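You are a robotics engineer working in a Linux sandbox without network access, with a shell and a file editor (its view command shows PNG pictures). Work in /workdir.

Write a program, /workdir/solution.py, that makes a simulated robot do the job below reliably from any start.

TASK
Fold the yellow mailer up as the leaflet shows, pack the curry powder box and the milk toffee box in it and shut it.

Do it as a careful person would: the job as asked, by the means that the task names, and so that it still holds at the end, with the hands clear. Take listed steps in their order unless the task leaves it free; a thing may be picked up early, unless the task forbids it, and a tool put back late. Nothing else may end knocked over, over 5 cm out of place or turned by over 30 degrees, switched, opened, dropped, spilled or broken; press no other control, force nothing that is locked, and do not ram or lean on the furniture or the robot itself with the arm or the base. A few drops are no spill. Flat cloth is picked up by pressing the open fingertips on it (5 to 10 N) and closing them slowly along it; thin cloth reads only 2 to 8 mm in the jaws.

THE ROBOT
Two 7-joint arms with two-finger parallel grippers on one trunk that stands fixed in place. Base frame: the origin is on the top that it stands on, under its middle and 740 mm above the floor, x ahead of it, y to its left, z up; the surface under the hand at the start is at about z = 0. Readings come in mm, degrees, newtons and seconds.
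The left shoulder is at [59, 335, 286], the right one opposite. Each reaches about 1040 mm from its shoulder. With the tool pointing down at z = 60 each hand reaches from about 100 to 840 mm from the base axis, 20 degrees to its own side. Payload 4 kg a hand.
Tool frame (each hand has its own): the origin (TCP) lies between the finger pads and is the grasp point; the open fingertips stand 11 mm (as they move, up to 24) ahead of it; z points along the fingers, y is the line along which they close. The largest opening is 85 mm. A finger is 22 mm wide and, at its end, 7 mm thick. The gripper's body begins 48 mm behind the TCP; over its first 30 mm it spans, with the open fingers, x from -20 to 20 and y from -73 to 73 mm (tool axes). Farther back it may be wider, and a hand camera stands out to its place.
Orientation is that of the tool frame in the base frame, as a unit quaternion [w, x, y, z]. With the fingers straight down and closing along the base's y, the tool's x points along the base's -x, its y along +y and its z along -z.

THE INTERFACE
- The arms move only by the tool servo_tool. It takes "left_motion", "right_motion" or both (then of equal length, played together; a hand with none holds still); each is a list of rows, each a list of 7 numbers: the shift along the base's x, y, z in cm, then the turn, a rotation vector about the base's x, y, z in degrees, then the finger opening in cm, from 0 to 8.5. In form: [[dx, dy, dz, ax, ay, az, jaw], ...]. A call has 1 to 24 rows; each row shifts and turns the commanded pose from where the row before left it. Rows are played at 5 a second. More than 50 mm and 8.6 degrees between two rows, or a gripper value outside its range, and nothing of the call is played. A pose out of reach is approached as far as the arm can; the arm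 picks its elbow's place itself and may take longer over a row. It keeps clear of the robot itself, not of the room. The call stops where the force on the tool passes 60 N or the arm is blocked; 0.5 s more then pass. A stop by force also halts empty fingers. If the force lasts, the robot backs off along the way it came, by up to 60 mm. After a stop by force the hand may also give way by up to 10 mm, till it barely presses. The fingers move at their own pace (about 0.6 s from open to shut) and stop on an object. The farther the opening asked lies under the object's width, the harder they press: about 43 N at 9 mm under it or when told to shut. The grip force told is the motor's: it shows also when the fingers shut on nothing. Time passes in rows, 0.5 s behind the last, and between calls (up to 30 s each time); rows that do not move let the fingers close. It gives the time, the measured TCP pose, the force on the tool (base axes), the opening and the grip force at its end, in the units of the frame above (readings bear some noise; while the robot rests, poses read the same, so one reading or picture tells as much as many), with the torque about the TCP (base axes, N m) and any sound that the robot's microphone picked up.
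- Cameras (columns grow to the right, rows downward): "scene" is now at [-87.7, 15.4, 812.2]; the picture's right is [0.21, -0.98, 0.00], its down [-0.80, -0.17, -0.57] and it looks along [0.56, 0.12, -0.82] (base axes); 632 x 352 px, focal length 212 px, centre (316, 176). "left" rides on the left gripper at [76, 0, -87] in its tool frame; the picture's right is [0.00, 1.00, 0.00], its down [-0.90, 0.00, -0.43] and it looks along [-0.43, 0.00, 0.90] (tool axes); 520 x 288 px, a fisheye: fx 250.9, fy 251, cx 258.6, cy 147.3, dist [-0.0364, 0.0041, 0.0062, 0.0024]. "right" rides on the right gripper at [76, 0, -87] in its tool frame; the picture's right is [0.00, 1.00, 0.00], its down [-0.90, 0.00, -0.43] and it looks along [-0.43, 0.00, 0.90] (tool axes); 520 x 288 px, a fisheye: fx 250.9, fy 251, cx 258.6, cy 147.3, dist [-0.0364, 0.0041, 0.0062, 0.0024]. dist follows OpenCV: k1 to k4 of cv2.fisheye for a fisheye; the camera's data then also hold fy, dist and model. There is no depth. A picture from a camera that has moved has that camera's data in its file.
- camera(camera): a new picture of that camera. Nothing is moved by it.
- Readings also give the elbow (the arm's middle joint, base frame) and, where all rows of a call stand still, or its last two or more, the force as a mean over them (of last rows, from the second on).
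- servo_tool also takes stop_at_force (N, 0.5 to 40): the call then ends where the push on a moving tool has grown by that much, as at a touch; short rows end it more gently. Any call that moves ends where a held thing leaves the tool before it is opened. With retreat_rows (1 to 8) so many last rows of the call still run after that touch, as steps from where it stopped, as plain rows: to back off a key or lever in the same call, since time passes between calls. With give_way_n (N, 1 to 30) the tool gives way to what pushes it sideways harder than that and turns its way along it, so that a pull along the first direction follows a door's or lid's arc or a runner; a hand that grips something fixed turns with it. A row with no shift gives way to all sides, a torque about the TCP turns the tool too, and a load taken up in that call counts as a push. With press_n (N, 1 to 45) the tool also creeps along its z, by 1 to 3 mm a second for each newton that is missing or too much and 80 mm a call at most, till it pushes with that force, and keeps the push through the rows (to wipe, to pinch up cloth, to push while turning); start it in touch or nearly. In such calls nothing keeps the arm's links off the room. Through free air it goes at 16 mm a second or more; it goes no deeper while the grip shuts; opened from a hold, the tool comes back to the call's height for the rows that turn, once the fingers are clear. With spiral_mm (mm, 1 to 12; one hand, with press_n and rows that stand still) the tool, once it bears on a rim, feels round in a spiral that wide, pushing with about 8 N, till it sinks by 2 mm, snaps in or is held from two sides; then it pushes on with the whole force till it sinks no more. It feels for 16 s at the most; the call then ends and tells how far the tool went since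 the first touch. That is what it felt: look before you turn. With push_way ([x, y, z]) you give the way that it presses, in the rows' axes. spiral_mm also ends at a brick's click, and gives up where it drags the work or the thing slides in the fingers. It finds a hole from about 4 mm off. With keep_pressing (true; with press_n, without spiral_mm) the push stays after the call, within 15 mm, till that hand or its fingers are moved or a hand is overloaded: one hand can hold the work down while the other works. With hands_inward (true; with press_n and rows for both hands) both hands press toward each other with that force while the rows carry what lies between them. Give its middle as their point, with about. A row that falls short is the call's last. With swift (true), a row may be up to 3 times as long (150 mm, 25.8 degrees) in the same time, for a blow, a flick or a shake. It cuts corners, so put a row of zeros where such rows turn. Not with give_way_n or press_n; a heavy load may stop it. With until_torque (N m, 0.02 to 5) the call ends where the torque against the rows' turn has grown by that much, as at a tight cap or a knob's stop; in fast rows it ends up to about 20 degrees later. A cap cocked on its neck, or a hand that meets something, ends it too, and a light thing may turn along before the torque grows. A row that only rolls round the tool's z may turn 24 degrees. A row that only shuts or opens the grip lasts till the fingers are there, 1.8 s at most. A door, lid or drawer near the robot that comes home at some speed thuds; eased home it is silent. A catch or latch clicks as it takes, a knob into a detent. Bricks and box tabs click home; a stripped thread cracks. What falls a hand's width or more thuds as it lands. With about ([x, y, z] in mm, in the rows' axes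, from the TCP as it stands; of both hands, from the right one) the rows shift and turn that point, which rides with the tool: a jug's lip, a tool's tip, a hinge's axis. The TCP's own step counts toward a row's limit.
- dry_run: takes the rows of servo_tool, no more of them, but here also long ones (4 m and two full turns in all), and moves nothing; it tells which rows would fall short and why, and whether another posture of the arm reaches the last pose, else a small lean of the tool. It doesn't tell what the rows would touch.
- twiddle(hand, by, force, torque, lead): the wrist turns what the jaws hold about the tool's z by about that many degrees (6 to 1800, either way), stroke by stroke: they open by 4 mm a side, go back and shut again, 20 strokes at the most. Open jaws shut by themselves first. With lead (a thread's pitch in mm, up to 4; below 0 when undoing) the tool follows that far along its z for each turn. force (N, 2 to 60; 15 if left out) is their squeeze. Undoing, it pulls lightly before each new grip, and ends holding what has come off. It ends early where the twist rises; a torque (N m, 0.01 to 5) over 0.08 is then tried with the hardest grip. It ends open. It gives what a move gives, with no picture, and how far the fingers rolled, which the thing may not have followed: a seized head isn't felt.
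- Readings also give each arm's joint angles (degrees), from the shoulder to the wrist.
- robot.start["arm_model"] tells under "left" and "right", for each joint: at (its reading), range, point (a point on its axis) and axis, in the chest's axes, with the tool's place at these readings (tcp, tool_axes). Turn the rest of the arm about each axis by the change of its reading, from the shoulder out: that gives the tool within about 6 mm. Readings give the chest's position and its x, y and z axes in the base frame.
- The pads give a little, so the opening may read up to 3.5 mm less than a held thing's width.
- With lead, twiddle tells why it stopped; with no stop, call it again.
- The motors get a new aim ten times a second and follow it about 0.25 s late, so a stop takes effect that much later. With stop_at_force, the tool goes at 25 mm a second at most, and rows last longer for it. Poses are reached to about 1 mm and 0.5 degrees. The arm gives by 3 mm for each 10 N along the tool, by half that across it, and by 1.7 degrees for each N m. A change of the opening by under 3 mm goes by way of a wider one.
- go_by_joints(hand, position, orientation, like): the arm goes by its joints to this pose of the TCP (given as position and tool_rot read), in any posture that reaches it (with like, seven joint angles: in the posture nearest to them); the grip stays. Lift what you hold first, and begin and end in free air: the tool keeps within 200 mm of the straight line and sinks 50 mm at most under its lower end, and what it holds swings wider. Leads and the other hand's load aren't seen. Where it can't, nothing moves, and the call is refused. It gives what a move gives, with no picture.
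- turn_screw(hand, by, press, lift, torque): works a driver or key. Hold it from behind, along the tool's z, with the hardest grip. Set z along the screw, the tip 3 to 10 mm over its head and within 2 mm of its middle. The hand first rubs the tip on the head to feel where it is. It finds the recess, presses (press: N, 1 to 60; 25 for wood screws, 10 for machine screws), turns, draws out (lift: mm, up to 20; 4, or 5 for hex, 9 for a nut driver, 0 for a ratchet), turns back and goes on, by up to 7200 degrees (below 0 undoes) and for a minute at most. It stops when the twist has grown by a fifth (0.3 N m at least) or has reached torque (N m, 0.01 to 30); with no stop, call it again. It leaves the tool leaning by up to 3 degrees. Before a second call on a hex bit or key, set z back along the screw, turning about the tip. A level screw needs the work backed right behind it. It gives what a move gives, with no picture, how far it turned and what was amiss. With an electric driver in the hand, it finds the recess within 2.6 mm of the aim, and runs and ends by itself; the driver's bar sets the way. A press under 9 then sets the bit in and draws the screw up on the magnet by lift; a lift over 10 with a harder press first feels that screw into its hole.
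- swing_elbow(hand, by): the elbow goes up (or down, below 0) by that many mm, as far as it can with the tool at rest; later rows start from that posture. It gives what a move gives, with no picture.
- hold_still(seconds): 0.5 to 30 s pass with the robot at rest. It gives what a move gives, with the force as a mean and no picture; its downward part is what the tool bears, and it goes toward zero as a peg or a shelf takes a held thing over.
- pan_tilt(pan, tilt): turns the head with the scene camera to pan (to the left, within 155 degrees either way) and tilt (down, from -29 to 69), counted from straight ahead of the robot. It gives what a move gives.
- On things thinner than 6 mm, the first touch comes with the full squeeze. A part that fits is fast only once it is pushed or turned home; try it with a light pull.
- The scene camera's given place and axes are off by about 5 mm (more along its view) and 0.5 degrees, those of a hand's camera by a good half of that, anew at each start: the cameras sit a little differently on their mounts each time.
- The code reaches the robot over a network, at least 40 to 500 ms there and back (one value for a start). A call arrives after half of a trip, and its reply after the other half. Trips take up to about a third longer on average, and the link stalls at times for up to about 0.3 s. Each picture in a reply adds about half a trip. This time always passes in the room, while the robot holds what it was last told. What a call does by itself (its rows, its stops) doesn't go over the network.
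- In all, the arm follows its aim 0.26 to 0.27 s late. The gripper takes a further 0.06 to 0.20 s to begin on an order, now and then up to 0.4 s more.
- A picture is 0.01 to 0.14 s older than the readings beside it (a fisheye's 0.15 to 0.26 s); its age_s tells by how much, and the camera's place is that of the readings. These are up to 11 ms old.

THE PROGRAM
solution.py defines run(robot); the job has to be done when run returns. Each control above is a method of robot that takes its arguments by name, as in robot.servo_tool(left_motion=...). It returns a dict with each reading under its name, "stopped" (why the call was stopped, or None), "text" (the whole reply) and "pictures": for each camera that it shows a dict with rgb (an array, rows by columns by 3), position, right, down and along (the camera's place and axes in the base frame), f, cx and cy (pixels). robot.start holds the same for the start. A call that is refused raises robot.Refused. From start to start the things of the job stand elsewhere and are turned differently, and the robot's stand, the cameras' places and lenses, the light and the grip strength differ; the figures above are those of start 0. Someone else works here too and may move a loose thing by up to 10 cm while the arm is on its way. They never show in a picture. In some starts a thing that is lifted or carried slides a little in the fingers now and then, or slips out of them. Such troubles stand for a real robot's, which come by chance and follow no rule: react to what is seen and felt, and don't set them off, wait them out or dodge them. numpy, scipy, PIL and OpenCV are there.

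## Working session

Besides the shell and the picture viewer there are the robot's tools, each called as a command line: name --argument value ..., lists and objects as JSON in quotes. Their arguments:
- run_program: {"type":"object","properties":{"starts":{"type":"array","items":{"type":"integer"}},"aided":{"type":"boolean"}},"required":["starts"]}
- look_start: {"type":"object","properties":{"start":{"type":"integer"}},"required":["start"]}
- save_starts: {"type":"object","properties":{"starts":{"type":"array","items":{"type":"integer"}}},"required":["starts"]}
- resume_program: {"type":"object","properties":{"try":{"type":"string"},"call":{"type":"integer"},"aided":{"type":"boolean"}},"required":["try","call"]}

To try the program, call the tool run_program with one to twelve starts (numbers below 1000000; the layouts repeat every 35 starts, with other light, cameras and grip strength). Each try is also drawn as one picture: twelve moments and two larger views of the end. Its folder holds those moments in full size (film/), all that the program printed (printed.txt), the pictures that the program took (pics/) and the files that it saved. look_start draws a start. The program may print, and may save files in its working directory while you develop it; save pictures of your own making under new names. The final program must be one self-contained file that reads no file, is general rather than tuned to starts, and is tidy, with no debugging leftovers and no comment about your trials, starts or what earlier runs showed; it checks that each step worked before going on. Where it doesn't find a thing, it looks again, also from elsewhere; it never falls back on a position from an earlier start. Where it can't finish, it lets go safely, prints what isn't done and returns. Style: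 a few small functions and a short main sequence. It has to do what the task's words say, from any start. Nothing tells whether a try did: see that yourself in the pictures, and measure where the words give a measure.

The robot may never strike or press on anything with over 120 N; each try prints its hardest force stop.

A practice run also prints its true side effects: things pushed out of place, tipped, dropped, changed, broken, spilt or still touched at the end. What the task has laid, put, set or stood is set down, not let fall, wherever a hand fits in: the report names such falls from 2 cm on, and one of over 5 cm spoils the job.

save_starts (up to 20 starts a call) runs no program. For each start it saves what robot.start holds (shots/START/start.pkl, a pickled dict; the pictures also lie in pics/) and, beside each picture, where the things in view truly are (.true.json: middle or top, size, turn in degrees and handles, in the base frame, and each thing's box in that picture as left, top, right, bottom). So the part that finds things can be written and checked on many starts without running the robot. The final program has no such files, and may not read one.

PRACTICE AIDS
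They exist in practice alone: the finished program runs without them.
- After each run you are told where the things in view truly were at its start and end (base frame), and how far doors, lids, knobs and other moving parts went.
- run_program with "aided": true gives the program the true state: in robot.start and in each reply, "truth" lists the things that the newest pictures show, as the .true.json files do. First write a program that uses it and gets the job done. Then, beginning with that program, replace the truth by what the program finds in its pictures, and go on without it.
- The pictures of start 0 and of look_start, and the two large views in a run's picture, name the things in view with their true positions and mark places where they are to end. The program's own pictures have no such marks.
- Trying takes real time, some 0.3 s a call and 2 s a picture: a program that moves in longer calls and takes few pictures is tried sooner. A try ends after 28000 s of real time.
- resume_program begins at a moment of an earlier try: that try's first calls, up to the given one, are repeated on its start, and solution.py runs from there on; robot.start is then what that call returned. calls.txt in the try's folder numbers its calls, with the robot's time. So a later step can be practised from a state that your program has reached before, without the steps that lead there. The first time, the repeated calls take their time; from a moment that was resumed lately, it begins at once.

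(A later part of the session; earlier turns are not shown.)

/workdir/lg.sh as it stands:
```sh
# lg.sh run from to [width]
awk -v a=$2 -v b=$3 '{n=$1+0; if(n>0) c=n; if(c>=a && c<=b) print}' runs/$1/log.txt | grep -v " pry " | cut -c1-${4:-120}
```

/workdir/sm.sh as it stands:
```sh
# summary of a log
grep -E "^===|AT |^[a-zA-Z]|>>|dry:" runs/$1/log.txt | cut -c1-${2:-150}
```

run_program --starts '[12,0,10,5,4,7,13,24,18,32,22,8]' --aided true

```text
start 12: the program ran to its end; ended at 2762 s after 1148 calls; force stops 1, the hardest at 89 N; side effects: none; picture: runs/084_start12/film.png
truly, at the start (base frame, mm): yellow mailer middle [466.0, 427.0, 2.0], turned -174.0 degrees; curry powder box middle [843.0, 416.0, 9.0], turned 21.0 degrees; yellow mailer inside top [466.0, 423.0, 3.0], turned -174.0 degrees; milk toffee box middle [213.0, 219.0, 9.0], turned -95.0 degrees; leaflet middle [530.0, 46.0, 133.0], turned 180.0 degrees; yellow mailer front wall middle [457.0, 509.0, 2.0], turned to 0.0 degrees (shut 90.0, open 0.0); yellow mailer right front ear middle [350.0, 496.0, 2.0], turned to -0.0 degrees (shut 90.0, open 0.0); yellow mailer right outer wall middle [348.0, 414.0, 2.0], turned to -0.0 degrees (shut 90.0, open 0.0); yellow mailer right wall top middle [314.0, 411.0, 2.0], turned to -0.0 degrees (shut 90.0, open 0.0); yellow mailer back wall middle [475.0, 346.0, 2.0], turned to -0.0 degrees (shut 90.0, open 0.0); yellow mailer right back ear middle [368.0, 336.0, 2.0], turned to 0.0 degrees (shut 90.0, open 0.0); yellow mailer right inner wall middle [281.0, 407.0, 2.0], turned to -0.0 degrees (shut 90.0, open 0.0); yellow mailer left front ear middle [564.0, 519.0, 2.0], turned to -0.0 degrees (shut 90.0, open 0.0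); yellow mailer left outer wall middle [584.0, 440.0, 2.0], turned to -0.0 degrees (shut 90.0, open 0.0); yellow mailer left back ear middle [581.0, 359.0, 2.0], turned to 0.0 degrees (shut 90.0, open 0.0); yellow mailer left wall top middle [618.0, 444.0, 2.0], turned to -0.0 degrees (shut 90.0, open 0.0)
truly, at the end (base frame, mm): wide pierced sleeve middle [195.0, -455.0, 38.0], turned 0.0 degrees; yellow mailer right wall top middle [309.0, 441.0, 63.0], turned to 88.6 degrees (shut 90.0, open 0.0); yellow mailer front wall middle [370.0, 520.0, 32.0], turned to 90.6 degrees (shut 90.0, open 0.0); yellow mailer right outer wall middle [306.0, 440.0, 32.0], turned to 89.5 degrees (shut 90.0, open 0.0); yellow mailer right inner wall middle [312.0, 443.0, 33.0], turned to 90.7 degrees (shut 90.0, open 0.0); yellow mailer lid middle [389.0, 470.0, 60.0], turned to 92.9 degrees (shut 90.0, open 0.0)
truly, parts that move: yellow mailer front wall turns from 90 (shut) to 0 (open) degrees: 0 at the start, 0 to 161.2 on the way, 90.6 at the end; yellow mailer right front ear turns from 90 (shut) to 0 (open) degrees: -0 at the start, -78.5 to 155.7 on the way, 89.4 at the end; yellow mailer right outer wall turns from 90 (shut) to 0 (open) degrees: -0 at the start, -0 to 90.5 on the way, 89.5 at the end; yellow mailer right wall top turns from 90 (shut) to 0 (open) degrees: -0 at the start, -0.1 to 93.3 on the way, 88.6 at the end; yellow mailer back wall turns from 90 (shut) to 0 (open) degrees: -0 at the start, -0 to 150.6 on the way, 89.7 at the end; yellow mailer right back ear turns from 90 (shut) to 0 (open) degrees: 0 at the start, -35.5 to 172 on the way, 89.4 at the end; yellow mailer right inner wall turns from 90 (shut) to 0 (open) degrees: -0 at the start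, -0.3 to 134.3 on the way, 90.7 at the end; yellow mailer left front ear turns from 90 (shut) to 0 (open) degrees: -0 at the start, -78.5 to 158.6 on the way, 89.4 at the end

start 0: the program ran to its end; ended at 3205 s after 1346 calls; force stops 0; side effects: none; picture: runs/084_start0/film.png
truly, at the start (base frame, mm): yellow mailer middle [608.0, 417.0, 2.0], turned 174.0 degrees; curry powder box middle [795.0, 200.0, 9.0], turned -25.0 degrees; yellow mailer inside top [607.0, 413.0, 3.0], turned 174.0 degrees; milk toffee box middle [302.0, 297.0, 9.0], turned -159.0 degrees; stove tank middle [530.0, -425.0, 101.0], turned 0.0 degrees; heat shield middle [325.0, -340.0, 46.0], turned 0.0 degrees; yellow mailer right inner wall middle [423.0, 438.0, 2.0], turned to 0.0 degrees (shut 90.0, open 0.0); yellow mailer right wall top middle [456.0, 434.0, 2.0], turned to 0.0 degrees (shut 90.0, open 0.0); yellow mailer right front ear middle [510.0, 509.0, 2.0], turned to -0.0 degrees (shut 90.0, open 0.0); leaflet middle [530.0, -162.0, 133.0], turned 0.0 degrees; yellow mailer right outer wall middle [489.0, 430.0, 2.0], turned to -0.0 degrees (shut 90.0, open 0.0); yellow mailer right back ear middle [492.0, 349.0, 2.0], turned to -0.0 degrees (shut 90.0, open 0.0); yellow mailer front wall middle [617.0, 499.0, 2.0], turned to 0.0 degrees (shut 90.0, open 0.0); pan support middle [798.0, -403.0, 11.0], turned 10.0 degrees; wide pierced sleeve middle [195.0, -455.0, 38.0], turned 0.0 degrees
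truly, at the end (base frame, mm): yellow mailer lid middle [366.0, 397.0, 69.0], turned to 81.0 degrees (shut 90.0, open 0.0); yellow mailer tuck flap middle [368.0, 446.0, 49.0], turned to 97.6 degrees (shut 90.0, open 0.0); yellow mailer right wall top middle [281.0, 401.0, 63.0], turned to 87.9 degrees (shut 90.0, open 0.0); yellow mailer left wall top middle [451.0, 395.0, 63.0], turned to 87.2 degrees (shut 90.0, open 0.0); yellow mailer right lid wing middle [289.0, 403.0, 47.0], turned to 91.2 degrees (shut 90.0, open 0.0); yellow mailer right inner wall middle [284.0, 401.0, 33.0], turned to 91.5 degrees (shut 90.0, open 0.0); yellow mailer left inner wall middle [447.0, 395.0, 33.0], turned to 92.1 degrees (shut 90.0, open 0.0); yellow mailer back wall middle [364.0, 347.0, 32.0], turned to 91.3 degrees (shut 90.0, open 0.0); yellow mailer right outer wall middle [277.0, 401.0, 32.0], turned to 89.5 degrees (shut 90.0, open 0.0); yellow mailer left outer wall middle [454.0, 395.0, 32.0], turned to 89.5 degrees (shut 90.0, open 0.0); wide pierced sleeve middle [195.0, -455.0, 38.0], turned 0.0 degrees; leaflet middle [506.0, 59.0, 133.0], turned 177.0 degrees
truly, parts that move: yellow mailer right inner wall turns from 90 (shut) to 0 (open) degrees: 0 at the start, 0 to 136.8 on the way, 91.5 at the end; yellow mailer right wall top turns from 90 (shut) to 0 (open) degrees: 0 at the start, -0.3 to 93.9 on the way, 87.9 at the end; yellow mailer right front ear turns from 90 (shut) to 0 (open) degrees: -0 at the start, -77.6 to 172 on the way, 89.4 at the end; yellow mailer right outer wall turns from 90 (shut) to 0 (open) degrees: -0 at the start, -0 to 90.5 on the way, 89.5 at the end; yellow mailer right back ear turns from 90 (shut) to 0 (open) degrees: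 -0 at the start, -28.4 to 170 on the way, 89.4 at the end; yellow mailer front wall turns from 90 (shut) to 0 (open) degrees: 0 at the start, 0 to 161 on the way, 89.5 at the end; yellow mailer left front ear turns from 90 (shut) to 0 (open) degrees: -0 at the start, -77.6 to 159.9 on the way, 89.4 at the end; yellow mailer back wall turns from 90 (shut) to 0 (open) degrees: 0.1 at the start, 0 to 148.7 on the way, 91.3 at the end

start 10: the program ran to its end; ended at 2624 s after 1152 calls; force stops 1, the hardest at 81 N; side effects: none; picture: runs/084_start10/film.png
truly, at the start (base frame, mm): yellow mailer middle [502.0, 420.0, 2.0], turned -175.0 degrees; curry powder box middle [901.0, 486.0, 9.0], turned 138.0 degrees; yellow mailer inside top [502.0, 417.0, 3.0], turned -175.0 degrees; milk toffee box middle [261.0, 271.0, 9.0], turned 94.0 degrees; leaflet middle [530.0, 46.0, 133.0], turned 180.0 degrees; yellow mailer tuck flap middle [522.0, 182.0, 2.0], turned to -0.0 degrees (shut 90.0, open 0.0); yellow mailer right lid wing middle [416.0, 250.0, 2.0], turned to 0.0 degrees (shut 90.0, open 0.0); yellow mailer lid middle [515.0, 259.0, 2.0], turned to -0.0 degrees (shut 90.0, open 0.0); leaflet middle [530.0, -162.0, 133.0], turned 0.0 degrees; yellow mailer right front ear middle [388.0, 492.0, 2.0], turned to -0.0 degrees (shut 90.0, open 0.0); yellow mailer front wall middle [495.0, 502.0, 2.0], turned to 0.0 degrees (shut 90.0, open 0.0); yellow mailer left lid wing middle [614.0, 267.0, 2.0], turned to 0.0 degrees (shut 90.0, open 0.0); yellow mailer right back ear middle [401.0, 331.0, 2.0], turned to 0.0 degrees (shut 90.0, open 0.0); yellow mailer back wall middle [509.0, 339.0, 2.0], turned to -0.0 degrees (shut 90.0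, open 0.0); yellow mailer left front ear middle [602.0, 510.0, 2.0], turned to -0.0 degrees (shut 90.0, open 0.0); yellow mailer right outer wall middle [383.0, 411.0, 2.0], turned to -0.0 degrees (shut 90.0, open 0.0)
truly, at the end (base frame, mm): wide pierced sleeve middle [195.0, -455.0, 38.0], turned 0.0 degrees; yellow mailer right wall top middle [318.0, 403.0, 63.0], turned to 89.8 degrees (shut 90.0, open 0.0)
truly, parts that move: yellow mailer tuck flap turns from 90 (shut) to 0 (open) degrees: -0 at the start, -12.3 to 106.6 on the way, 88.2 at the end; yellow mailer right lid wing turns from 90 (shut) to 0 (open) degrees: 0 at the start, -5.4 to 156.4 on the way, 89.4 at the end; yellow mailer lid turns from 90 (shut) to 0 (open) degrees: -0 at the start, -4.1 to 91.4 on the way, 91.4 at the end; yellow mailer right front ear turns from 90 (shut) to 0 (open) degrees: -0 at the start, -77.6 to 171.6 on the way, 89.4 at the end; yellow mailer front wall turns from 90 (shut) to 0 (open) degrees: 0 at the start, 0 to 161 on the way, 89.1 at the end; yellow mailer left lid wing turns from 90 (shut) to 0 (open) degrees: 0 at the start, -6.9 to 162.3 on the way, 93.2 at the end; yellow mailer right back ear turns from 90 (shut) to 0 (open) degrees: 0 at the start, -30.3 to 167.5 on the way, 89.5 at the end; yellow mailer back wall turns from 90 (shut) to 0 (open) degrees: -0 at the start, -0 to 149.2 on the way, 91.2 at the end

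start 5: the program ran to its end; ended at 2796 s after 1207 calls; force stops 0; side effects: none; picture: runs/084_start5/film.png
truly, at the start (base frame, mm): yellow mailer middle [491.0, 438.0, 2.0], turned -176.0 degrees; curry powder box middle [904.0, 441.0, 9.0], turned -110.0 degrees; yellow mailer inside top [492.0, 434.0, 3.0], turned -176.0 degrees; milk toffee box middle [230.0, 393.0, 9.0], turned 71.0 degrees; leaflet middle [530.0, 46.0, 133.0], turned 180.0 degrees; yellow mailer front wall middle [486.0, 519.0, 2.0], turned to 0.0 degrees (shut 90.0, open 0.0); yellow mailer right front ear middle [379.0, 511.0, 2.0], turned to -0.0 degrees (shut 90.0, open 0.0); yellow mailer left front ear middle [593.0, 525.0, 2.0], turned to -0.0 degrees (shut 90.0, open 0.0); yellow mailer right outer wall middle [373.0, 430.0, 2.0], turned to -0.0 degrees (shut 90.0, open 0.0); yellow mailer left outer wall middle [610.0, 445.0, 2.0], turned to -0.0 degrees (shut 90.0, open 0.0); yellow mailer back wall middle [497.0, 356.0, 2.0], turned to -0.0 degrees (shut 90.0, open 0.0); yellow mailer right wall top middle [339.0, 428.0, 2.0], turned to -0.0 degrees (shut 90.0, open 0.0); yellow mailer left wall top middle [644.0, 447.0, 2.0], turned to -0.0 degrees (shut 90.0, open 0.0); yellow mailer right back ear middle [389.0, 350.0, 2.0], turned to 0.0 degrees (shut 90.0, open 0.0); yellow mailer left back ear middle [604.0, 364.0, 2.0], turned to 0.0 degrees (shut 90.0, open 0.0); yellow mailer right inner wall middle [306.0, 426.0, 2.0], turned to -0.0 degrees (shut 90.0, open 0.0)
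truly, at the end (base frame, mm): wide pierced sleeve middle [195.0, -455.0, 38.0], turned 0.0 degrees
truly, parts that move: yellow mailer front wall turns from 90 (shut) to 0 (open) degrees: 0 at the start, 0 to 161.2 on the way, 89.4 at the end; yellow mailer right front ear turns from 90 (shut) to 0 (open) degrees: -0 at the start, -78.2 to 158.7 on the way, 89.4 at the end; yellow mailer left front ear turns from 90 (shut) to 0 (open) degrees: -0 at the start, -78.2 to 160 on the way, 89.4 at the end; yellow mailer right outer wall turns from 90 (shut) to 0 (open) degrees: -0 at the start, -0 to 90.5 on the way, 89.5 at the end; yellow mailer left outer wall turns from 90 (shut) to 0 (open) degrees: -0 at the start, -0.2 to 90.5 on the way, 89.5 at the end; yellow mailer back wall turns from 90 (shut) to 0 (open) degrees: -0 at the start, -0 to 148 on the way, 91 at the end; yellow mailer right wall top turns from 90 (shut) to 0 (open) degrees: -0 at the start, -0 to 93 on the way, 88.5 at the end; yellow mailer left wall top turns from 90 (shut) to 0 (open) degrees: -0 at the start, -0 to 93.9 on the way, 89.2 at the end

start 4: the program ran to its end; ended at 3574 s after 1402 calls; force stops 1, the hardest at 60 N; side effects: none; picture: runs/084_start4/film.png
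truly, at the start (base frame, mm): yellow mailer middle [536.0, 469.0, 2.0], turned -149.0 degrees; curry powder box middle [910.0, 434.0, 9.0], turned 114.0 degrees; yellow mailer inside top [538.0, 466.0, 3.0], turned -149.0 degrees; milk toffee box middle [228.0, 349.0, 9.0], turned 129.0 degrees; leaflet middle [530.0, 46.0, 133.0], turned 180.0 degrees; yellow mailer front wall middle [493.0, 539.0, 2.0], turned to 0.0 degrees (shut 90.0, open 0.0); yellow mailer right front ear middle [402.0, 482.0, 2.0], turned to -0.0 degrees (shut 90.0, open 0.0); yellow mailer left front ear middle [586.0, 594.0, 2.0], turned to -0.0 degrees (shut 90.0, open 0.0); leaflet middle [530.0, -162.0, 133.0], turned 0.0 degrees; yellow mailer right outer wall middle [434.0, 407.0, 2.0], turned to -0.0 degrees (shut 90.0, open 0.0); yellow mailer right wall top middle [405.0, 390.0, 2.0], turned to -0.0 degrees (shut 90.0, open 0.0); yellow mailer left outer wall middle [637.0, 531.0, 2.0], turned to -0.0 degrees (shut 90.0, open 0.0); yellow mailer right inner wall middle [377.0, 373.0, 2.0], turned to -0.0 degrees (shut 90.0, open 0.0); yellow mailer left wall top middle [666.0, 549.0, 2.0], turned to -0.0 degrees (shut 90.0, open 0.0); yellow mailer back wall middle [578.0, 399.0, 2.0], turned to -0.0 degrees (shut 90.0, open 0.0); yellow mailer left inner wall middle [694.0, 566.0, 2.0], turned to -0.0 degrees (shut 90.0, open 0.0)
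truly, at the end (base frame, mm): yellow mailer tuck flap middle [583.0, 219.0, 116.0], turned to 41.0 degrees (shut 90.0, open 0.0); yellow mailer lid middle [534.0, 266.0, 91.0], turned to 53.9 degrees (shut 90.0, open 0.0); yellow mailer right wall top middle [599.0, 321.0, 63.0], turned to 87.0 degrees (shut 90.0, open 0.0); yellow mailer left lid wing middle [489.0, 201.0, 73.0], turned to 88.2 degrees (shut 90.0, open 0.0); yellow mailer left wall top middle [481.0, 198.0, 63.0], turned to 89.0 degrees (shut 90.0, open 0.0); yellow mailer back wall middle [504.0, 295.0, 32.0], turned to 91.3 degrees (shut 90.0, open 0.0); yellow mailer left outer wall middle [479.0, 196.0, 32.0], turned to 89.6 degrees (shut 90.0, open 0.0); leaflet middle [530.0, 46.0, 133.0], turned 180.0 degrees; wide pierced sleeve middle [195.0, -455.0, 38.0], turned 0.0 degrees; leaflet middle [530.0, -162.0, 133.0], turned 0.0 degrees
truly, parts that move: yellow mailer front wall turns from 90 (shut) to 0 (open) degrees: 0 at the start, 0 to 161.2 on the way, 91.2 at the end; yellow mailer right front ear turns from 90 (shut) to 0 (open) degrees: -0 at the start, -78.5 to 169.5 on the way, 89.5 at the end; yellow mailer left front ear turns from 90 (shut) to 0 (open) degrees: -0 at the start, -78.5 to 160.7 on the way, 89.5 at the end; yellow mailer right outer wall turns from 90 (shut) to 0 (open) degrees: -0 at the start, -0 to 90.5 on the way, 89.6 at the end; yellow mailer right wall top turns from 90 (shut) to 0 (open) degrees: -0 at the start, -0.8 to 94.1 on the way, 87 at the end; yellow mailer left outer wall turns from 90 (shut) to 0 (open) degrees: -0 at the start, -0.2 to 90.5 on the way, 89.6 at the end; yellow mailer right inner wall turns from 90 (shut) to 0 (open) degrees: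 -0 at the start, -0.3 to 136.8 on the way, 92.3 at the end; yellow mailer left wall top turns from 90 (shut) to 0 (open) degrees: -0 at the start, -0 to 95.5 on the way, 89 at the end

start 7: the program ran to its end; ended at 2932 s after 1220 calls; force stops 1, the hardest at 60 N; side effects: none; picture: runs/084_start7/film.png
truly, at the start (base frame, mm): yellow mailer middle [468.0, 426.0, 2.0], turned -179.0 degrees; curry powder box middle [834.0, 400.0, 9.0], turned -84.0 degrees; yellow mailer inside top [469.0, 422.0, 3.0], turned -179.0 degrees; milk toffee box middle [274.0, 319.0, 9.0], turned -6.0 degrees; leaflet middle [530.0, 46.0, 133.0], turned 180.0 degrees; yellow mailer front wall middle [468.0, 507.0, 2.0], turned to 0.0 degrees (shut 90.0, open 0.0); yellow mailer right front ear middle [360.0, 505.0, 2.0], turned to -0.0 degrees (shut 90.0, open 0.0); leaflet middle [530.0, -162.0, 133.0], turned 0.0 degrees; yellow mailer left front ear middle [575.0, 507.0, 2.0], turned to -0.0 degrees (shut 90.0, open 0.0); yellow mailer tuck flap middle [471.0, 187.0, 2.0], turned to -0.0 degrees (shut 90.0, open 0.0); yellow mailer right outer wall middle [349.0, 425.0, 2.0], turned to -0.0 degrees (shut 90.0, open 0.0); yellow mailer right wall top middle [316.0, 424.0, 2.0], turned to -0.0 degrees (shut 90.0, open 0.0); yellow mailer right lid wing middle [371.0, 262.0, 2.0], turned to 0.0 degrees (shut 90.0, open 0.0); yellow mailer right inner wall middle [283.0, 424.0, 2.0], turned to -0.0 degrees (shut 90.0, open 0.0); yellow mailer left outer wall middle [587.0, 427.0, 2.0], turned to -0.0 degrees (shut 90.0, open 0.0); yellow mailer lid middle [470.0, 263.0, 2.0], turned to -0.0 degrees (shut 90.0, open 0.0)
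truly, at the end (base frame, mm): wide pierced sleeve middle [195.0, -455.0, 38.0], turned 0.0 degrees
truly, parts that move: yellow mailer front wall turns from 90 (shut) to 0 (open) degrees: 0 at the start, 0 to 161.5 on the way, 89.7 at the end; yellow mailer right front ear turns from 90 (shut) to 0 (open) degrees: -0 at the start, -78.9 to 171.9 on the way, 89.4 at the end; yellow mailer left front ear turns from 90 (shut) to 0 (open) degrees: -0 at the start, -78.9 to 172 on the way, 89.4 at the end; yellow mailer tuck flap turns from 90 (shut) to 0 (open) degrees: -0 at the start, -12.6 to 95.4 on the way, 87.6 at the end; yellow mailer right outer wall turns from 90 (shut) to 0 (open) degrees: -0 at the start, -0.5 to 90.5 on the way, 89.5 at the end; yellow mailer right wall top turns from 90 (shut) to 0 (open) degrees: -0 at the start, -0 to 93.9 on the way, 88.8 at the end; yellow mailer right lid wing turns from 90 (shut) to 0 (open) degrees: 0 at the start, -0.1 to 157.4 on the way, 90.9 at the end; yellow mailer right inner wall turns from 90 (shut) to 0 (open) degrees: -0 at the start, -0 to 134.2 on the way, 90.5 at the end

start 13: the program ran to its end; ended at 2786 s after 1167 calls; force stops 0; side effects: none; picture: runs/084_start13/film.png
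truly, at the start (base frame, mm): yellow mailer middle [208.0, 60.0, 2.0], turned 88.0 degrees; curry powder box middle [192.0, -253.0, 9.0], turned 26.0 degrees; yellow mailer inside top [204.0, 60.0, 3.0], turned 88.0 degrees; milk toffee box middle [4.0, 233.0, 9.0], turned -176.0 degrees; yellow mailer left front ear middle [284.0, -51.0, 2.0], turned to -0.0 degrees (shut 90.0, open 0.0); yellow mailer front wall middle [289.0, 57.0, 2.0], turned to 0.0 degrees (shut 90.0, open 0.0); yellow mailer left outer wall middle [203.0, -59.0, 2.0], turned to -0.0 degrees (shut 90.0, open 0.0); yellow mailer left wall top middle [202.0, -93.0, 2.0], turned to -0.0 degrees (shut 90.0, open 0.0); yellow mailer left inner wall middle [201.0, -126.0, 2.0], turned to -0.0 degrees (shut 90.0, open 0.0); yellow mailer right front ear middle [292.0, 164.0, 2.0], turned to -0.0 degrees (shut 90.0, open 0.0); yellow mailer left back ear middle [123.0, -45.0, 2.0], turned to 0.0 degrees (shut 90.0, open 0.0); yellow mailer right inner wall middle [214.0, 245.0, 2.0], turned to -0.0 degrees (shut 90.0, open 0.0); yellow mailer right outer wall middle [212.0, 179.0, 2.0], turned to -0.0 degrees (shut 90.0, open 0.0); yellow mailer right wall top middle [213.0, 212.0, 2.0], turned to -0.0 degrees (shut 90.0, open 0.0); yellow mailer back wall middle [126.0, 63.0, 2.0], turned to -0.0 degrees (shut 90.0, open 0.0)
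truly, at the end (base frame, mm): steel barrel middle [110.0, 600.0, 35.0], turned 90.0 degrees; brass die middle [110.0, 710.0, 11.0], turned 90.0 degrees; ring cradle middle [230.0, 660.0, 7.0], turned 94.0 degrees; dough roll middle [-5.0, 700.0, 32.0], turned 90.0 degrees; dough saucer middle [-5.0, 700.0, 3.0], turned 90.0 degrees; press stand middle [70.0, 900.0, 103.0], turned 90.0 degrees
truly, parts that move: yellow mailer left front ear turns from 90 (shut) to 0 (open) degrees: -0 at the start, -78 to 161.4 on the way, 89.4 at the end; yellow mailer front wall turns from 90 (shut) to 0 (open) degrees: 0 at the start, 0 to 161.1 on the way, 89.6 at the end; yellow mailer left outer wall turns from 90 (shut) to 0 (open) degrees: -0 at the start, -0.1 to 90.5 on the way, 89.5 at the end; yellow mailer left wall top turns from 90 (shut) to 0 (open) degrees: -0 at the start, -0 to 91.4 on the way, 87.3 at the end; yellow mailer left inner wall turns from 90 (shut) to 0 (open) degrees: -0 at the start, -0 to 134.9 on the way, 92 at the end; yellow mailer right front ear turns from 90 (shut) to 0 (open) degrees: -0 at the start, -78 to 165.7 on the way, 89.4 at the end; yellow mailer left back ear turns from 90 (shut) to 0 (open) degrees: 0 at the start, -30.6 to 171.4 on the way, 89.4 at the end; yellow mailer right inner wall turns from 90 (shut) to 0 (open) degrees: -0 at the start, -0 to 135.6 on the way, 91.1 at the end

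start 24: the program ran to its end; ended at 3054 s after 1149 calls; force stops 0; side effects: none; picture: runs/084_start24/film.png
truly, at the start (base frame, mm): yellow mailer middle [183.0, 21.0, 2.0], turned 95.0 degrees; curry powder box middle [-1.0, -167.0, 9.0], turned 172.0 degrees; yellow mailer inside top [179.0, 20.0, 3.0], turned 95.0 degrees; milk toffee box middle [161.0, 282.0, 9.0], turned -178.0 degrees; yellow mailer left front ear middle [274.0, -79.0, 2.0], turned to -0.0 degrees (shut 90.0, open 0.0); yellow mailer front wall middle [265.0, 28.0, 2.0], turned to 0.0 degrees (shut 90.0, open 0.0); yellow mailer left outer wall middle [194.0, -98.0, 2.0], turned to -0.0 degrees (shut 90.0, open 0.0); yellow mailer left wall top middle [198.0, -132.0, 2.0], turned to -0.0 degrees (shut 90.0, open 0.0); yellow mailer right front ear middle [253.0, 135.0, 2.0], turned to -0.0 degrees (shut 90.0, open 0.0); yellow mailer left inner wall middle [201.0, -164.0, 2.0], turned to -0.0 degrees (shut 90.0, open 0.0); yellow mailer right outer wall middle [172.0, 139.0, 2.0], turned to -0.0 degrees (shut 90.0, open 0.0); yellow mailer left back ear middle [113.0, -94.0, 2.0], turned to 0.0 degrees (shut 90.0, open 0.0); yellow mailer right inner wall middle [166.0, 206.0, 2.0], turned to -0.0 degrees (shut 90.0, open 0.0); yellow mailer back wall middle [101.0, 13.0, 2.0], turned to -0.0 degrees (shut 90.0, open 0.0); yellow mailer right wall top middle [169.0, 173.0, 2.0], turned to -0.0 degrees (shut 90.0, open 0.0)
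truly, at the end (base frame, mm): yellow mailer middle [184.0, -119.0, 2.0], turned -150.0 degrees; curry powder box middle [153.0, -141.0, 12.0], turned -60.0 degrees; yellow mailer inside top [186.0, -122.0, 3.0], turned -150.0 degrees; milk toffee box middle [221.0, -106.0, 12.0], turned 120.0 degrees; brass die middle [110.0, 710.0, 11.0], turned 90.0 degrees; ring cradle middle [230.0, 660.0, 7.0], turned 94.0 degrees; dough roll middle [-5.0, 700.0, 32.0], turned 90.0 degrees; dough saucer middle [-5.0, 700.0, 3.0], turned 90.0 degrees; press stand middle [70.0, 900.0, 103.0], turned 90.0 degrees
truly, parts that move: yellow mailer left front ear turns from 90 (shut) to 0 (open) degrees: -0 at the start, -77.9 to 159.4 on the way, 89.4 at the end; yellow mailer front wall turns from 90 (shut) to 0 (open) degrees: 0 at the start, 0 to 161.1 on the way, 89.4 at the end; yellow mailer left outer wall turns from 90 (shut) to 0 (open) degrees: -0 at the start, -0 to 90.5 on the way, 89.5 at the end; yellow mailer left wall top turns from 90 (shut) to 0 (open) degrees: -0 at the start, -0 to 92 on the way, 87.7 at the end; yellow mailer right front ear turns from 90 (shut) to 0 (open) degrees: -0 at the start, -77.9 to 165.9 on the way, 89.4 at the end; yellow mailer left inner wall turns from 90 (shut) to 0 (open) degrees: -0 at the start, -0 to 134 on the way, 91.6 at the end; yellow mailer right outer wall turns from 90 (shut) to 0 (open) degrees: -0 at the start, -5.6 to 90.5 on the way, 89.5 at the end; yellow mailer left back ear turns from 90 (shut) to 0 (open) degrees: 0 at the start, -31.7 to 172 on the way, 89.4 at the end

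start 18: the program ran to its end; ended at 2808 s after 1159 calls; force stops 2, the hardest at 62 N; side effects: none; picture: runs/084_start18/film.png
truly, at the start (base frame, mm): yellow mailer middle [178.0, 22.0, 2.0], turned 64.0 degrees; curry powder box middle [-2.0, -220.0, 9.0], turned -34.0 degrees; yellow mailer inside top [174.0, 23.0, 3.0], turned 64.0 degrees; milk toffee box middle [243.0, 423.0, 9.0], turned -20.0 degrees; yellow mailer front wall middle [251.0, -14.0, 2.0], turned to 0.0 degrees (shut 90.0, open 0.0); yellow mailer right front ear middle [297.0, 84.0, 2.0], turned to -0.0 degrees (shut 90.0, open 0.0); yellow mailer left front ear middle [204.0, -110.0, 2.0], turned to -0.0 degrees (shut 90.0, open 0.0); yellow mailer right outer wall middle [229.0, 129.0, 2.0], turned to -0.0 degrees (shut 90.0, open 0.0); yellow mailer right wall top middle [244.0, 159.0, 2.0], turned to -0.0 degrees (shut 90.0, open 0.0); yellow mailer left outer wall middle [126.0, -86.0, 2.0], turned to -0.0 degrees (shut 90.0, open 0.0); yellow mailer right inner wall middle [258.0, 189.0, 2.0], turned to -0.0 degrees (shut 90.0, open 0.0); yellow mailer left wall top middle [111.0, -116.0, 2.0], turned to -0.0 degrees (shut 90.0, open 0.0); yellow mailer back wall middle [104.0, 57.0, 2.0], turned to -0.0 degrees (shut 90.0, open 0.0); yellow mailer right back ear middle [152.0, 153.0, 2.0], turned to 0.0 degrees (shut 90.0, open 0.0); yellow mailer left inner wall middle [97.0, -146.0, 2.0], turned to -0.0 degrees (shut 90.0, open 0.0)
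truly, at the end (base frame, mm): yellow mailer middle [193.0, -123.0, 2.0], turned -146.0 degrees; curry powder box middle [159.0, -149.0, 12.0], turned 124.0 degrees; yellow mailer inside top [196.0, -126.0, 3.0], turned -146.0 degrees; milk toffee box middle [222.0, -105.0, 12.0], turned 125.0 degrees; brass die middle [110.0, 710.0, 11.0], turned 90.0 degrees; ring cradle middle [230.0, 660.0, 7.0], turned 94.0 degrees; dough roll middle [-5.0, 700.0, 32.0], turned 90.0 degrees; dough saucer middle [-5.0, 700.0, 3.0], turned 90.0 degrees; press stand middle [70.0, 900.0, 103.0], turned 90.0 degrees
truly, parts that move: yellow mailer front wall turns from 90 (shut) to 0 (open) degrees: 0 at the start, 0 to 161.5 on the way, 89.2 at the end; yellow mailer right front ear turns from 90 (shut) to 0 (open) degrees: -0 at the start, -78.9 to 158.5 on the way, 89.4 at the end; yellow mailer left front ear turns from 90 (shut) to 0 (open) degrees: -0 at the start, -78.9 to 163.8 on the way, 89.4 at the end; yellow mailer right outer wall turns from 90 (shut) to 0 (open) degrees: -0 at the start, -0.1 to 90.5 on the way, 89.5 at the end; yellow mailer right wall top turns from 90 (shut) to 0 (open) degrees: -0 at the start, -0.9 to 94.4 on the way, 89.6 at the end; yellow mailer left outer wall turns from 90 (shut) to 0 (open) degrees: -0 at the start, -0.3 to 90.5 on the way, 89.5 at the end; yellow mailer right inner wall turns from 90 (shut) to 0 (open) degrees: -0 at the start, -0 to 135.4 on the way, 89.7 at the end; yellow mailer left wall top turns from 90 (shut) to 0 (open) degrees: -0 at the start, -0 to 94.3 on the way, 89.6 at the end

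start 32: the program ran to its end; ended at 2867 s after 1237 calls; force stops 0; side effects: none; picture: runs/084_start32/film.png
truly, at the start (base frame, mm): yellow mailer middle [184.0, -144.0, 2.0], turned 74.0 degrees; curry powder box middle [259.0, -370.0, 9.0], turned -33.0 degrees; yellow mailer inside top [180.0, -143.0, 3.0], turned 74.0 degrees; milk toffee box middle [20.0, 140.0, 9.0], turned -16.0 degrees; yellow mailer right front ear middle [291.0, -63.0, 2.0], turned to -0.0 degrees (shut 90.0, open 0.0); yellow mailer front wall middle [263.0, -166.0, 2.0], turned to 0.0 degrees (shut 90.0, open 0.0); yellow mailer right wall top middle [225.0, 3.0, 2.0], turned to -0.0 degrees (shut 90.0, open 0.0); yellow mailer right outer wall middle [216.0, -30.0, 2.0], turned to -0.0 degrees (shut 90.0, open 0.0); yellow mailer right inner wall middle [234.0, 34.0, 2.0], turned to -0.0 degrees (shut 90.0, open 0.0); yellow mailer left front ear middle [233.0, -270.0, 2.0], turned to -0.0 degrees (shut 90.0, open 0.0)
truly, at the end (base frame, mm): brass die middle [110.0, 610.0, 11.0], turned 90.0 degrees; press stand middle [70.0, 800.0, 103.0], turned 90.0 degrees; dough roll middle [-5.0, 600.0, 32.0], turned 90.0 degrees; steel barrel middle [110.0, 500.0, 35.0], turned 90.0 degrees; ring cradle middle [230.0, 560.0, 7.0], turned 94.0 degrees; dough saucer middle [-5.0, 600.0, 3.0], turned 90.0 degrees; leaflet middle [-179.0, 800.0, 133.0], turned 90.0 degrees
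truly, parts that move: yellow mailer right front ear turns from 90 (shut) to 0 (open) degrees: -0 at the start, -77.6 to 158.4 on the way, 89.4 at the end; yellow mailer front wall turns from 90 (shut) to 0 (open) degrees: 0 at the start, 0 to 161 on the way, 89.1 at the end; yellow mailer right wall top turns from 90 (shut) to 0 (open) degrees: -0 at the start, -0.2 to 92.5 on the way, 88 at the end; yellow mailer right outer wall turns from 90 (shut) to 0 (open) degrees: -0 at the start, -0.5 to 90.5 on the way, 89.5 at the end; yellow mailer right inner wall turns from 90 (shut) to 0 (open) degrees: -0 at the start, -0.1 to 134 on the way, 91.3 at the end; yellow mailer left front ear turns from 90 (shut) to 0 (open) degrees: -0 at the start, -77.6 to 168 on the way, 89.4 at the end; yellow mailer left inner wall turns from 90 (shut) to 0 (open) degrees: -0 at the start, -0.1 to 134.5 on the way, 90.1 at the end; yellow mailer left wall top turns from 90 (shut) to 0 (open) degrees: -0 at the start, -0.1 to 92.3 on the way, 89.2 at the end

start 22: the program ran to its end; ended at 2903 s after 1235 calls; force stops 1, the hardest at 60 N; side effects: none; picture: runs/084_start22/film.png
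truly, at the start (base frame, mm): yellow mailer middle [504.0, 444.0, 2.0], turned -170.0 degrees; curry powder box middle [847.0, 288.0, 9.0], turned 12.0 degrees; yellow mailer inside top [504.0, 440.0, 3.0], turned -170.0 degrees; milk toffee box middle [271.0, 282.0, 9.0], turned -29.0 degrees; leaflet middle [530.0, 46.0, 133.0], turned 180.0 degrees; yellow mailer right outer wall middle [386.0, 424.0, 2.0], turned to -0.0 degrees (shut 90.0, open 0.0); yellow mailer right front ear middle [384.0, 505.0, 2.0], turned to -0.0 degrees (shut 90.0, open 0.0); yellow mailer right wall top middle [353.0, 418.0, 2.0], turned to -0.0 degrees (shut 90.0, open 0.0); yellow mailer right inner wall middle [321.0, 413.0, 2.0], turned to -0.0 degrees (shut 90.0, open 0.0); yellow mailer right back ear middle [411.0, 346.0, 2.0], turned to 0.0 degrees (shut 90.0, open 0.0); yellow mailer front wall middle [490.0, 524.0, 2.0], turned to 0.0 degrees (shut 90.0, open 0.0); leaflet middle [530.0, -162.0, 133.0], turned 0.0 degrees; yellow mailer back wall middle [518.0, 363.0, 2.0], turned to -0.0 degrees (shut 90.0, open 0.0); yellow mailer right lid wing middle [433.0, 267.0, 2.0], turned to 0.0 degrees (shut 90.0, open 0.0); yellow mailer left front ear middle [596.0, 541.0, 2.0], turned to -0.0 degrees (shut 90.0, open 0.0); yellow mailer lid middle [531.0, 283.0, 2.0], turned to -0.0 degrees (shut 90.0, open 0.0)
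truly, at the end (base frame, mm): yellow mailer tuck flap middle [566.0, 342.0, 117.0], turned to 41.8 degrees (shut 90.0, open 0.0); yellow mailer lid middle [505.0, 371.0, 92.0], turned to 53.3 degrees (shut 90.0, open 0.0); yellow mailer left lid wing middle [485.0, 296.0, 73.0], turned to 90.1 degrees (shut 90.0, open 0.0); yellow mailer left wall top middle [478.0, 290.0, 63.0], turned to 87.7 degrees (shut 90.0, open 0.0); yellow mailer left outer wall middle [476.0, 287.0, 32.0], turned to 89.6 degrees (shut 90.0, open 0.0); yellow mailer right wall top middle [550.0, 444.0, 63.0], turned to 87.6 degrees (shut 90.0, open 0.0); yellow mailer back wall middle [468.0, 388.0, 32.0], turned to 91.3 degrees (shut 90.0, open 0.0); yellow mailer right outer wall middle [552.0, 447.0, 32.0], turned to 89.6 degrees (shut 90.0, open 0.0); leaflet middle [530.0, 46.0, 133.0], turned 180.0 degrees; wide pierced sleeve middle [195.0, -455.0, 38.0], turned 0.0 degrees
truly, parts that move: yellow mailer right outer wall turns from 90 (shut) to 0 (open) degrees: -0 at the start, -0.1 to 90.5 on the way, 89.6 at the end; yellow mailer right front ear turns from 90 (shut) to 0 (open) degrees: -0 at the start, -77.9 to 130.9 on the way, 89.4 at the end; yellow mailer right wall top turns from 90 (shut) to 0 (open) degrees: -0 at the start, -0.2 to 93.3 on the way, 87.6 at the end; yellow mailer right inner wall turns from 90 (shut) to 0 (open) degrees: -0 at the start, -0 to 135.2 on the way, 91.7 at the end; yellow mailer right back ear turns from 90 (shut) to 0 (open) degrees: 0 at the start, -28.5 to 169.7 on the way, 89.4 at the end; yellow mailer front wall turns from 90 (shut) to 0 (open) degrees: 0 at the start, 0 to 161 on the way, 91.2 at the end; yellow mailer back wall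 turns from 90 (shut) to 0 (open) degrees: -0 at the start, -0 to 148.7 on the way, 91.3 at the end; yellow mailer right lid wing turns from 90 (shut) to 0 (open) degrees: 0 at the start, 0 to 160.4 on the way, 92 at the end

start 8: the program ran to its end; ended at 3150 s after 1311 calls; force stops 1, the hardest at 60 N; side effects: none; picture: runs/084_start8/film.png
truly, at the start (base frame, mm): yellow mailer middle [489.0, 398.0, 2.0], turned -146.0 degrees; curry powder box middle [817.0, 449.0, 9.0], turned 73.0 degrees; yellow mailer inside top [491.0, 394.0, 3.0], turned -146.0 degrees; milk toffee box middle [258.0, 362.0, 9.0], turned -55.0 degrees; leaflet middle [530.0, 46.0, 133.0], turned 180.0 degrees; yellow mailer front wall middle [443.0, 465.0, 2.0], turned to 0.0 degrees (shut 90.0, open 0.0); yellow mailer right front ear middle [355.0, 405.0, 2.0], turned to -0.0 degrees (shut 90.0, open 0.0); yellow mailer left front ear middle [533.0, 524.0, 2.0], turned to -0.0 degrees (shut 90.0, open 0.0); yellow mailer right outer wall middle [390.0, 331.0, 2.0], turned to -0.0 degrees (shut 90.0, open 0.0); leaflet middle [530.0, -162.0, 133.0], turned 0.0 degrees; yellow mailer right lid wing middle [497.0, 207.0, 2.0], turned to 0.0 degrees (shut 90.0, open 0.0); yellow mailer right wall top middle [362.0, 312.0, 2.0], turned to -0.0 degrees (shut 90.0, open 0.0); yellow mailer left outer wall middle [588.0, 464.0, 2.0], turned to -0.0 degrees (shut 90.0, open 0.0); yellow mailer right inner wall middle [335.0, 294.0, 2.0], turned to -0.0 degrees (shut 90.0, open 0.0); yellow mailer right back ear middle [445.0, 271.0, 2.0], turned to 0.0 degrees (shut 90.0, open 0.0); yellow mailer back wall middle [535.0, 329.0, 2.0], turned to -0.0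 degrees (shut 90.0, open 0.0)
truly, at the end (base frame, mm): wide pierced sleeve middle [195.0, -455.0, 38.0], turned 0.0 degrees
truly, parts that move: yellow mailer front wall turns from 90 (shut) to 0 (open) degrees: 0 at the start, 0 to 161.2 on the way, 89.1 at the end; yellow mailer right front ear turns from 90 (shut) to 0 (open) degrees: -0 at the start, -78.5 to 163.5 on the way, 89.4 at the end; yellow mailer left front ear turns from 90 (shut) to 0 (open) degrees: -0 at the start, -78.5 to 172 on the way, 89.4 at the end; yellow mailer right outer wall turns from 90 (shut) to 0 (open) degrees: -0 at the start, -0.3 to 90.5 on the way, 89.5 at the end; yellow mailer right lid wing turns from 90 (shut) to 0 (open) degrees: 0 at the start, -1.4 to 157.9 on the way, 91.1 at the end; yellow mailer right wall top turns from 90 (shut) to 0 (open) degrees: -0 at the start, -0.2 to 93.9 on the way, 88.9 at the end; yellow mailer left outer wall turns from 90 (shut) to 0 (open) degrees: -0 at the start, -0.4 to 90.5 on the way, 89.5 at the end; yellow mailer right inner wall turns from 90 (shut) to 0 (open) degrees: -0 at the start, -0 to 132.9 on the way, 90.5 at the end
```

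```bash
cd /workdir; for s in 12 0 10 5 4 7 13 24 18 32 22 8; do echo "=== $s"; grep -E "^[a-zA-Z]|>>|refused" runs/084_start$s/log.txt | grep -v "click\|SURVEY" | cut -c1-170; grep LOOK runs/084_start$s/log.txt | tail -1 | cut -c1-230; done
```

```text
=== 12
>> stopped (left hand): the force on the tool passed its limit at 89 N (the readings are from after the stop); the commanded pose is now the measured one
raising a side: the left arm was stopped (left hand): the force on the tool passed its limit at 89 N (the readings are from after the stop); the commanded pose is now the
END cpu 441
1145 LOOK [387 472 -879] F=91 B=89 L=89 T=84 fe+=90 be+=90 w+=95 o+=90 t+=82 i+=97 fe-=90 be-=90 w-=91 o-=89 t-=82 i-=97 | v2 s0.81 2s e(-1.1,0.9,-0.1)
=== 0
END cpu 509
1346 LOOK [366 399 -542] F=89 B=91 L=81 T=88 fe+=90 be+=90 w+=92 o+=89 t+=82 i+=97 fe-=90 be-=90 w-=94 o-=89 t-=82 i-=97 | v2 s0.84 1s e(-0.4,1.3,0.1) !T=98
=== 10
>> stopped (left hand): the force on the tool passed its limit at 81 N (the readings are from after the stop); the commanded pose is now the measured one
raising a side: the left arm was stopped (left hand): the force on the tool passed its limit at 81 N (the readings are from after the stop); the commanded pose is now the
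shutting the lid: the lid jammed
END cpu 413
1149 LOOK [404 410 -536] F=92 B=90 L=90 T=87 fe+=90 be+=90 w+=90 o+=89 t+=82 i+=97 fe-=90 be-=90 w-=94 o-=89 t-=82 i-=97 | v2 s0.79 2s e(0.9,0.5,-0.1)
=== 5
END cpu 429
1204 LOOK [543 311 59] F=90 B=90 L=92 T=84 fe+=90 be+=90 w+=86 o+=89 t+=82 i+=97 fe-=90 be-=90 w-=89 o-=89 t-=82 i-=97 | v2 s0.81 6s e(-1.0,-1.3,0.4)
=== 4
>> stopped in row 2 (right hand): the force on the tool passed its limit at 60 N (the readings are from after the stop); the commanded pose is now the me
folding an ear: the left arm was stopped in row 2 (right hand): the force on the tool passed its limit at 60 N (the readings are from after the stop); the commanded pose 
refused go_by_joints it found no way there; nothing moved
END cpu 541
1401 LOOK [542 258 46] F=96 B=91 L=54 T=42 fe+=90 be+=90 w+=98 o+=89 t+=82 i+=97 fe-=90 be-=90 w-=86 o-=89 t-=82 i-=97 | v3 s0.88 23s e(-0.1,2.6,0.1)
=== 7
>> stopped in row 2 (right hand): the force on the tool passed its limit at 60 N (the readings are from after the stop); the commanded pose is now the me
folding an ear: the left arm was stopped in row 2 (right hand): the force on the tool passed its limit at 60 N (the readings are from after the stop); the commanded pose 
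refused go_by_joints it found no way there; nothing moved
END cpu 422
1216 LOOK [509 276 45] F=91 B=90 L=89 T=85 fe+=90 be+=90 w+=92 o+=89 t+=82 i+=97 fe-=90 be-=90 w-=91 o-=89 t-=82 i-=97 | v2 s0.78 3s e(0.3,1.3,-0.3)
=== 13
locking a side: the mailer has moved
END cpu 509
1164 LOOK [184 120 330] F=89 B=91 L=86 T=86 fe+=90 be+=90 w+=94 o+=89 t+=82 i+=97 fe-=90 be-=90 w-=90 o-=90 t-=88 i-=92 | v2 s0.84 1s e(1.3,-2.3,0.2) !L=92
=== 24
END cpu 490
1146 LOOK [185 -121 210] F=89 B=91 L=85 T=87 fe+=90 be+=90 w+=92 o+=89 t+=82 i+=97 fe-=90 be-=90 w-=93 o-=89 t-=82 i-=97 | v2 s0.84 3s e(0.2,-1.9,-0.3) !L=92
=== 18
>> stopped (left hand): the force on the tool passed its limit at 62 N (the readings are from after the stop); the commanded pose is now the measured one
raising a side: the right arm was stopped (left hand): the force on the tool passed its limit at 62 N (the readings are from after the stop); the commanded pose is now th
>> stopped (left hand): the force on the tool passed its limit at 60 N (the readings are from after the stop); the commanded pose is now the measured one
locking a side: the left arm was stopped (left hand): the force on the tool passed its limit at 60 N (the readings are from after the stop); the commanded pose is now the
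END cpu 427
1156 LOOK [193 -124 -147] F=88 B=91 L=92 T=88 fe+=90 be+=90 w+=93 o+=89 t+=82 i+=97 fe-=90 be-=90 w-=92 o-=89 t-=82 i-=97 | v2 s0.83 2s e(-0.2,-0.7,0.7)
=== 32
locking a side: the mailer has moved
END cpu 478
1234 LOOK [187 113 323] F=89 B=91 L=85 T=87 fe+=90 be+=90 w+=92 o+=89 t+=82 i+=97 fe-=90 be-=90 w-=91 o-=89 t-=82 i-=97 | v2 s0.86 1s e(-0.9,1.2,0.5) !L=91
=== 22
>> stopped in row 16 (right hand): the force on the tool passed its limit at 60 N (the readings are from after the stop); the commanded pose is now the m
folding an ear: the left arm was stopped in row 16 (right hand): the force on the tool passed its limit at 60 N (the readings are from after the stop); the commanded pose
bending a wing: there is no room for the hands
bending a wing: there is no room for the hands
END cpu 461
1235 LOOK [515 368 65] F=90 B=91 L=54 T=42 fe+=90 be+=90 w+=75 o+=89 t+=82 i+=97 fe-=90 be-=90 w-=91 o-=89 t-=82 i-=97 | v2 s0.80 1s e(-1.3,0.4,0.2) !w+=92
=== 8
>> stopped in row 2 (right hand): the force on the tool passed its limit at 60 N (the readings are from after the stop); the commanded pose is now the me
folding an ear: the left arm was stopped in row 2 (right hand): the force on the tool passed its limit at 60 N (the readings are from after the stop); the commanded pose 
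END cpu 492
1308 LOOK [539 351 421] F=90 B=91 L=91 T=85 fe+=90 be+=90 w+=92 o+=89 t+=82 i+=97 fe-=90 be-=90 w-=92 o-=89 t-=82 i-=97 | v2 s0.83 2s e(0.0,0.5,-0.1)
```

```bash
cd /workdir; ./sm.sh 084_start0 130 | tail -14; grep -n "AT shut" runs/084_start0/log.txt; n=$(grep "AT shut" runs/084_start0/log.txt | head -1 | cut -d' ' -f1); ./lg.sh 084_start0 $((n-4)) 1400 170 | head -70; grep GOOD runs/084_start0/log.txt
```

```text
759 AT rais side [389 339 -240] 1 left [-10 0 180] [0 0 0] [25 0 270] t=1758 cpu=0
822 AT lock side [390 343 -240] 1 left [-20 0 180] [25 -6 270] [0 -20 270] t=1881 cpu=0
>> heard: click
890 AT pack packing [369 326 -242] right [-15 0 270] t=2045 cpu=9
949 AT pack packing [365 284 -211] right [15 0 -90] t=2177 cpu=18
1006 AT bend wing [485 324 -271] 1 left [-15 0 180] [-7 19 30] t=2324 cpu=17
1065 AT bend wing [442 362 -271] 1 left [-25 0 180] [-7 14 30] t=2478 cpu=18
1125 AT bend wing [402 367 -421] -1 left [5 0 0] [2 19 180] t=2637 cpu=19
1188 AT bend flap [364 309 -436] 1 right [-35 0 180] [15 -3 -180] t=2820 cpu=19
1247 AT shut lid [365 397 -541] 1 left [30 30 90] [0 49 180] [0 0 135] t=2967 cpu=22
1295 AT pres home [365 399 -542] 1 left [0 0 135] t=3087 cpu=0
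1312 AT pres home [366 399 -542] 1 left [0 0 135] t=3126 cpu=0
1329 AT pres home [366 399 -542] 1 left [0 0 135] t=3165 cpu=0
END cpu 509
375:1247 AT shut lid [365 397 -541] 1 left [30 30 90] [0 49 180] [0 0 135] t=2967 cpu=22
1247 LOOK [365 397 -541] F=90 B=84 T=43 fe+=90 be+=90 w+=92 o+=89 t+=82 i+=97 fe-=90 be-=90 w-=94 o-=89 t-=82 i-=97 | v2 s0.82 6s e(-0.2,1.0,0.2)
1247 AT shut lid [365 397 -541] 1 left [30 30 90] [0 49 180] [0 0 135] t=2967 cpu=22
1257 shut_lid R[0 62 14] f[0 1 0] | m[-0 -2 -1 0]
1262 LOOK [365 400 -542] F=89 B=84 T=44 fe+=90 be+=90 w+=92 o+=89 t+=82 i+=97 fe-=90 be-=90 w-=94 o-=89 t-=82 i-=97 | v1 s0.77 0s e(-0.5,0.9,0.1)
1267 shut_lid L[-0 -14 94] f[-0 -2 3] j45.6 | T=110 B=91 L=52 m[-1 4 0 0]
1268 shut_lid L[1 -18 68] f[-0 1 2] j60.3 | L=81 T=98 m[-1 2 0 0]
1269 touch L[1 -18 67] f[1 -1 4] j59.7 |
1271 shut_lid L[0 -18 96] f[1 -1 0] j59.5 |
1276 touch L[1 -25 75] f[0 -0 3] |
1278 press_lid L[0 -28 104] f[0 -0 0] |
1279 let_go R[-0 64 20] f[0 -0 0] |
1280 let_go R[1 64 86] f[-0 -1 -1] |
1295 LOOK [365 399 -542] F=89 B=91 L=81 T=88 fe+=90 be+=90 w+=92 o+=89 t+=82 i+=97 fe-=90 be-=90 w-=94 o-=89 t-=82 i-=97 | v2 s0.83 2s e(-1.0,1.4,0.2) !T=98
1295 AT pres home [365 399 -542] 1 left [0 0 135] t=3087 cpu=0
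1300 touch L[0 -25 75] f[0 1 4] |
1302 press_lid L[0 -25 104] f[-0 0 0] |
1312 LOOK [366 399 -542] F=89 B=91 L=81 T=88 fe+=90 be+=90 w+=92 o+=89 t+=82 i+=97 fe-=90 be-=90 w-=94 o-=89 t-=82 i-=97 | v2 s0.82 1s e(-0.3,1.2,0.1) !T=98
1312 AT pres home [366 399 -542] 1 left [0 0 135] t=3126 cpu=0
1317 touch L[0 -25 75] f[0 1 3] |
1319 press_lid L[1 -25 105] f[-1 0 0] |
1329 LOOK [366 399 -542] F=89 B=91 L=81 T=87 fe+=90 be+=90 w+=92 o+=89 t+=82 i+=97 fe-=90 be-=90 w-=94 o-=89 t-=82 i-=97 | v2 s0.85 1s e(-0.5,1.2,0.1) !T=98
1329 AT pres home [366 399 -542] 1 left [0 0 135] t=3165 cpu=0
1334 touch L[0 -25 75] f[1 -0 4] |
1336 press_lid L[1 -25 102] f[1 -0 0] |
1346 LOOK [366 399 -542] F=89 B=91 L=81 T=88 fe+=90 be+=90 w+=92 o+=89 t+=82 i+=97 fe-=90 be-=90 w-=94 o-=89 t-=82 i-=97 | v2 s0.84 1s e(-0.4,1.3,0.1) !T=98
END cpu 509
32 GOOD curry [794 202 156] M [-210 196] moved 8 e(-1.1,1.1)
58 GOOD milk [304 296 20] M [289 156] moved 6 e(-1.2,1.0)
534 GOOD milk [168 180 20] M [221 213] moved 2 e(-0.2,-0.5)
899 GOOD curry [202 -89 155] M [-290 341] moved 2 e(0.1,0.9)
920 GOOD curry [343 354 26] M [36 10] moved 3 e(-0.5,-1.5)
958 GOOD milk [110 120 20] M [135 271] moved 1 e(-0.1,-1.6)
977 GOOD milk [391 260 59] M [-35 7] moved 0 e(-0.2,-0.8)
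```

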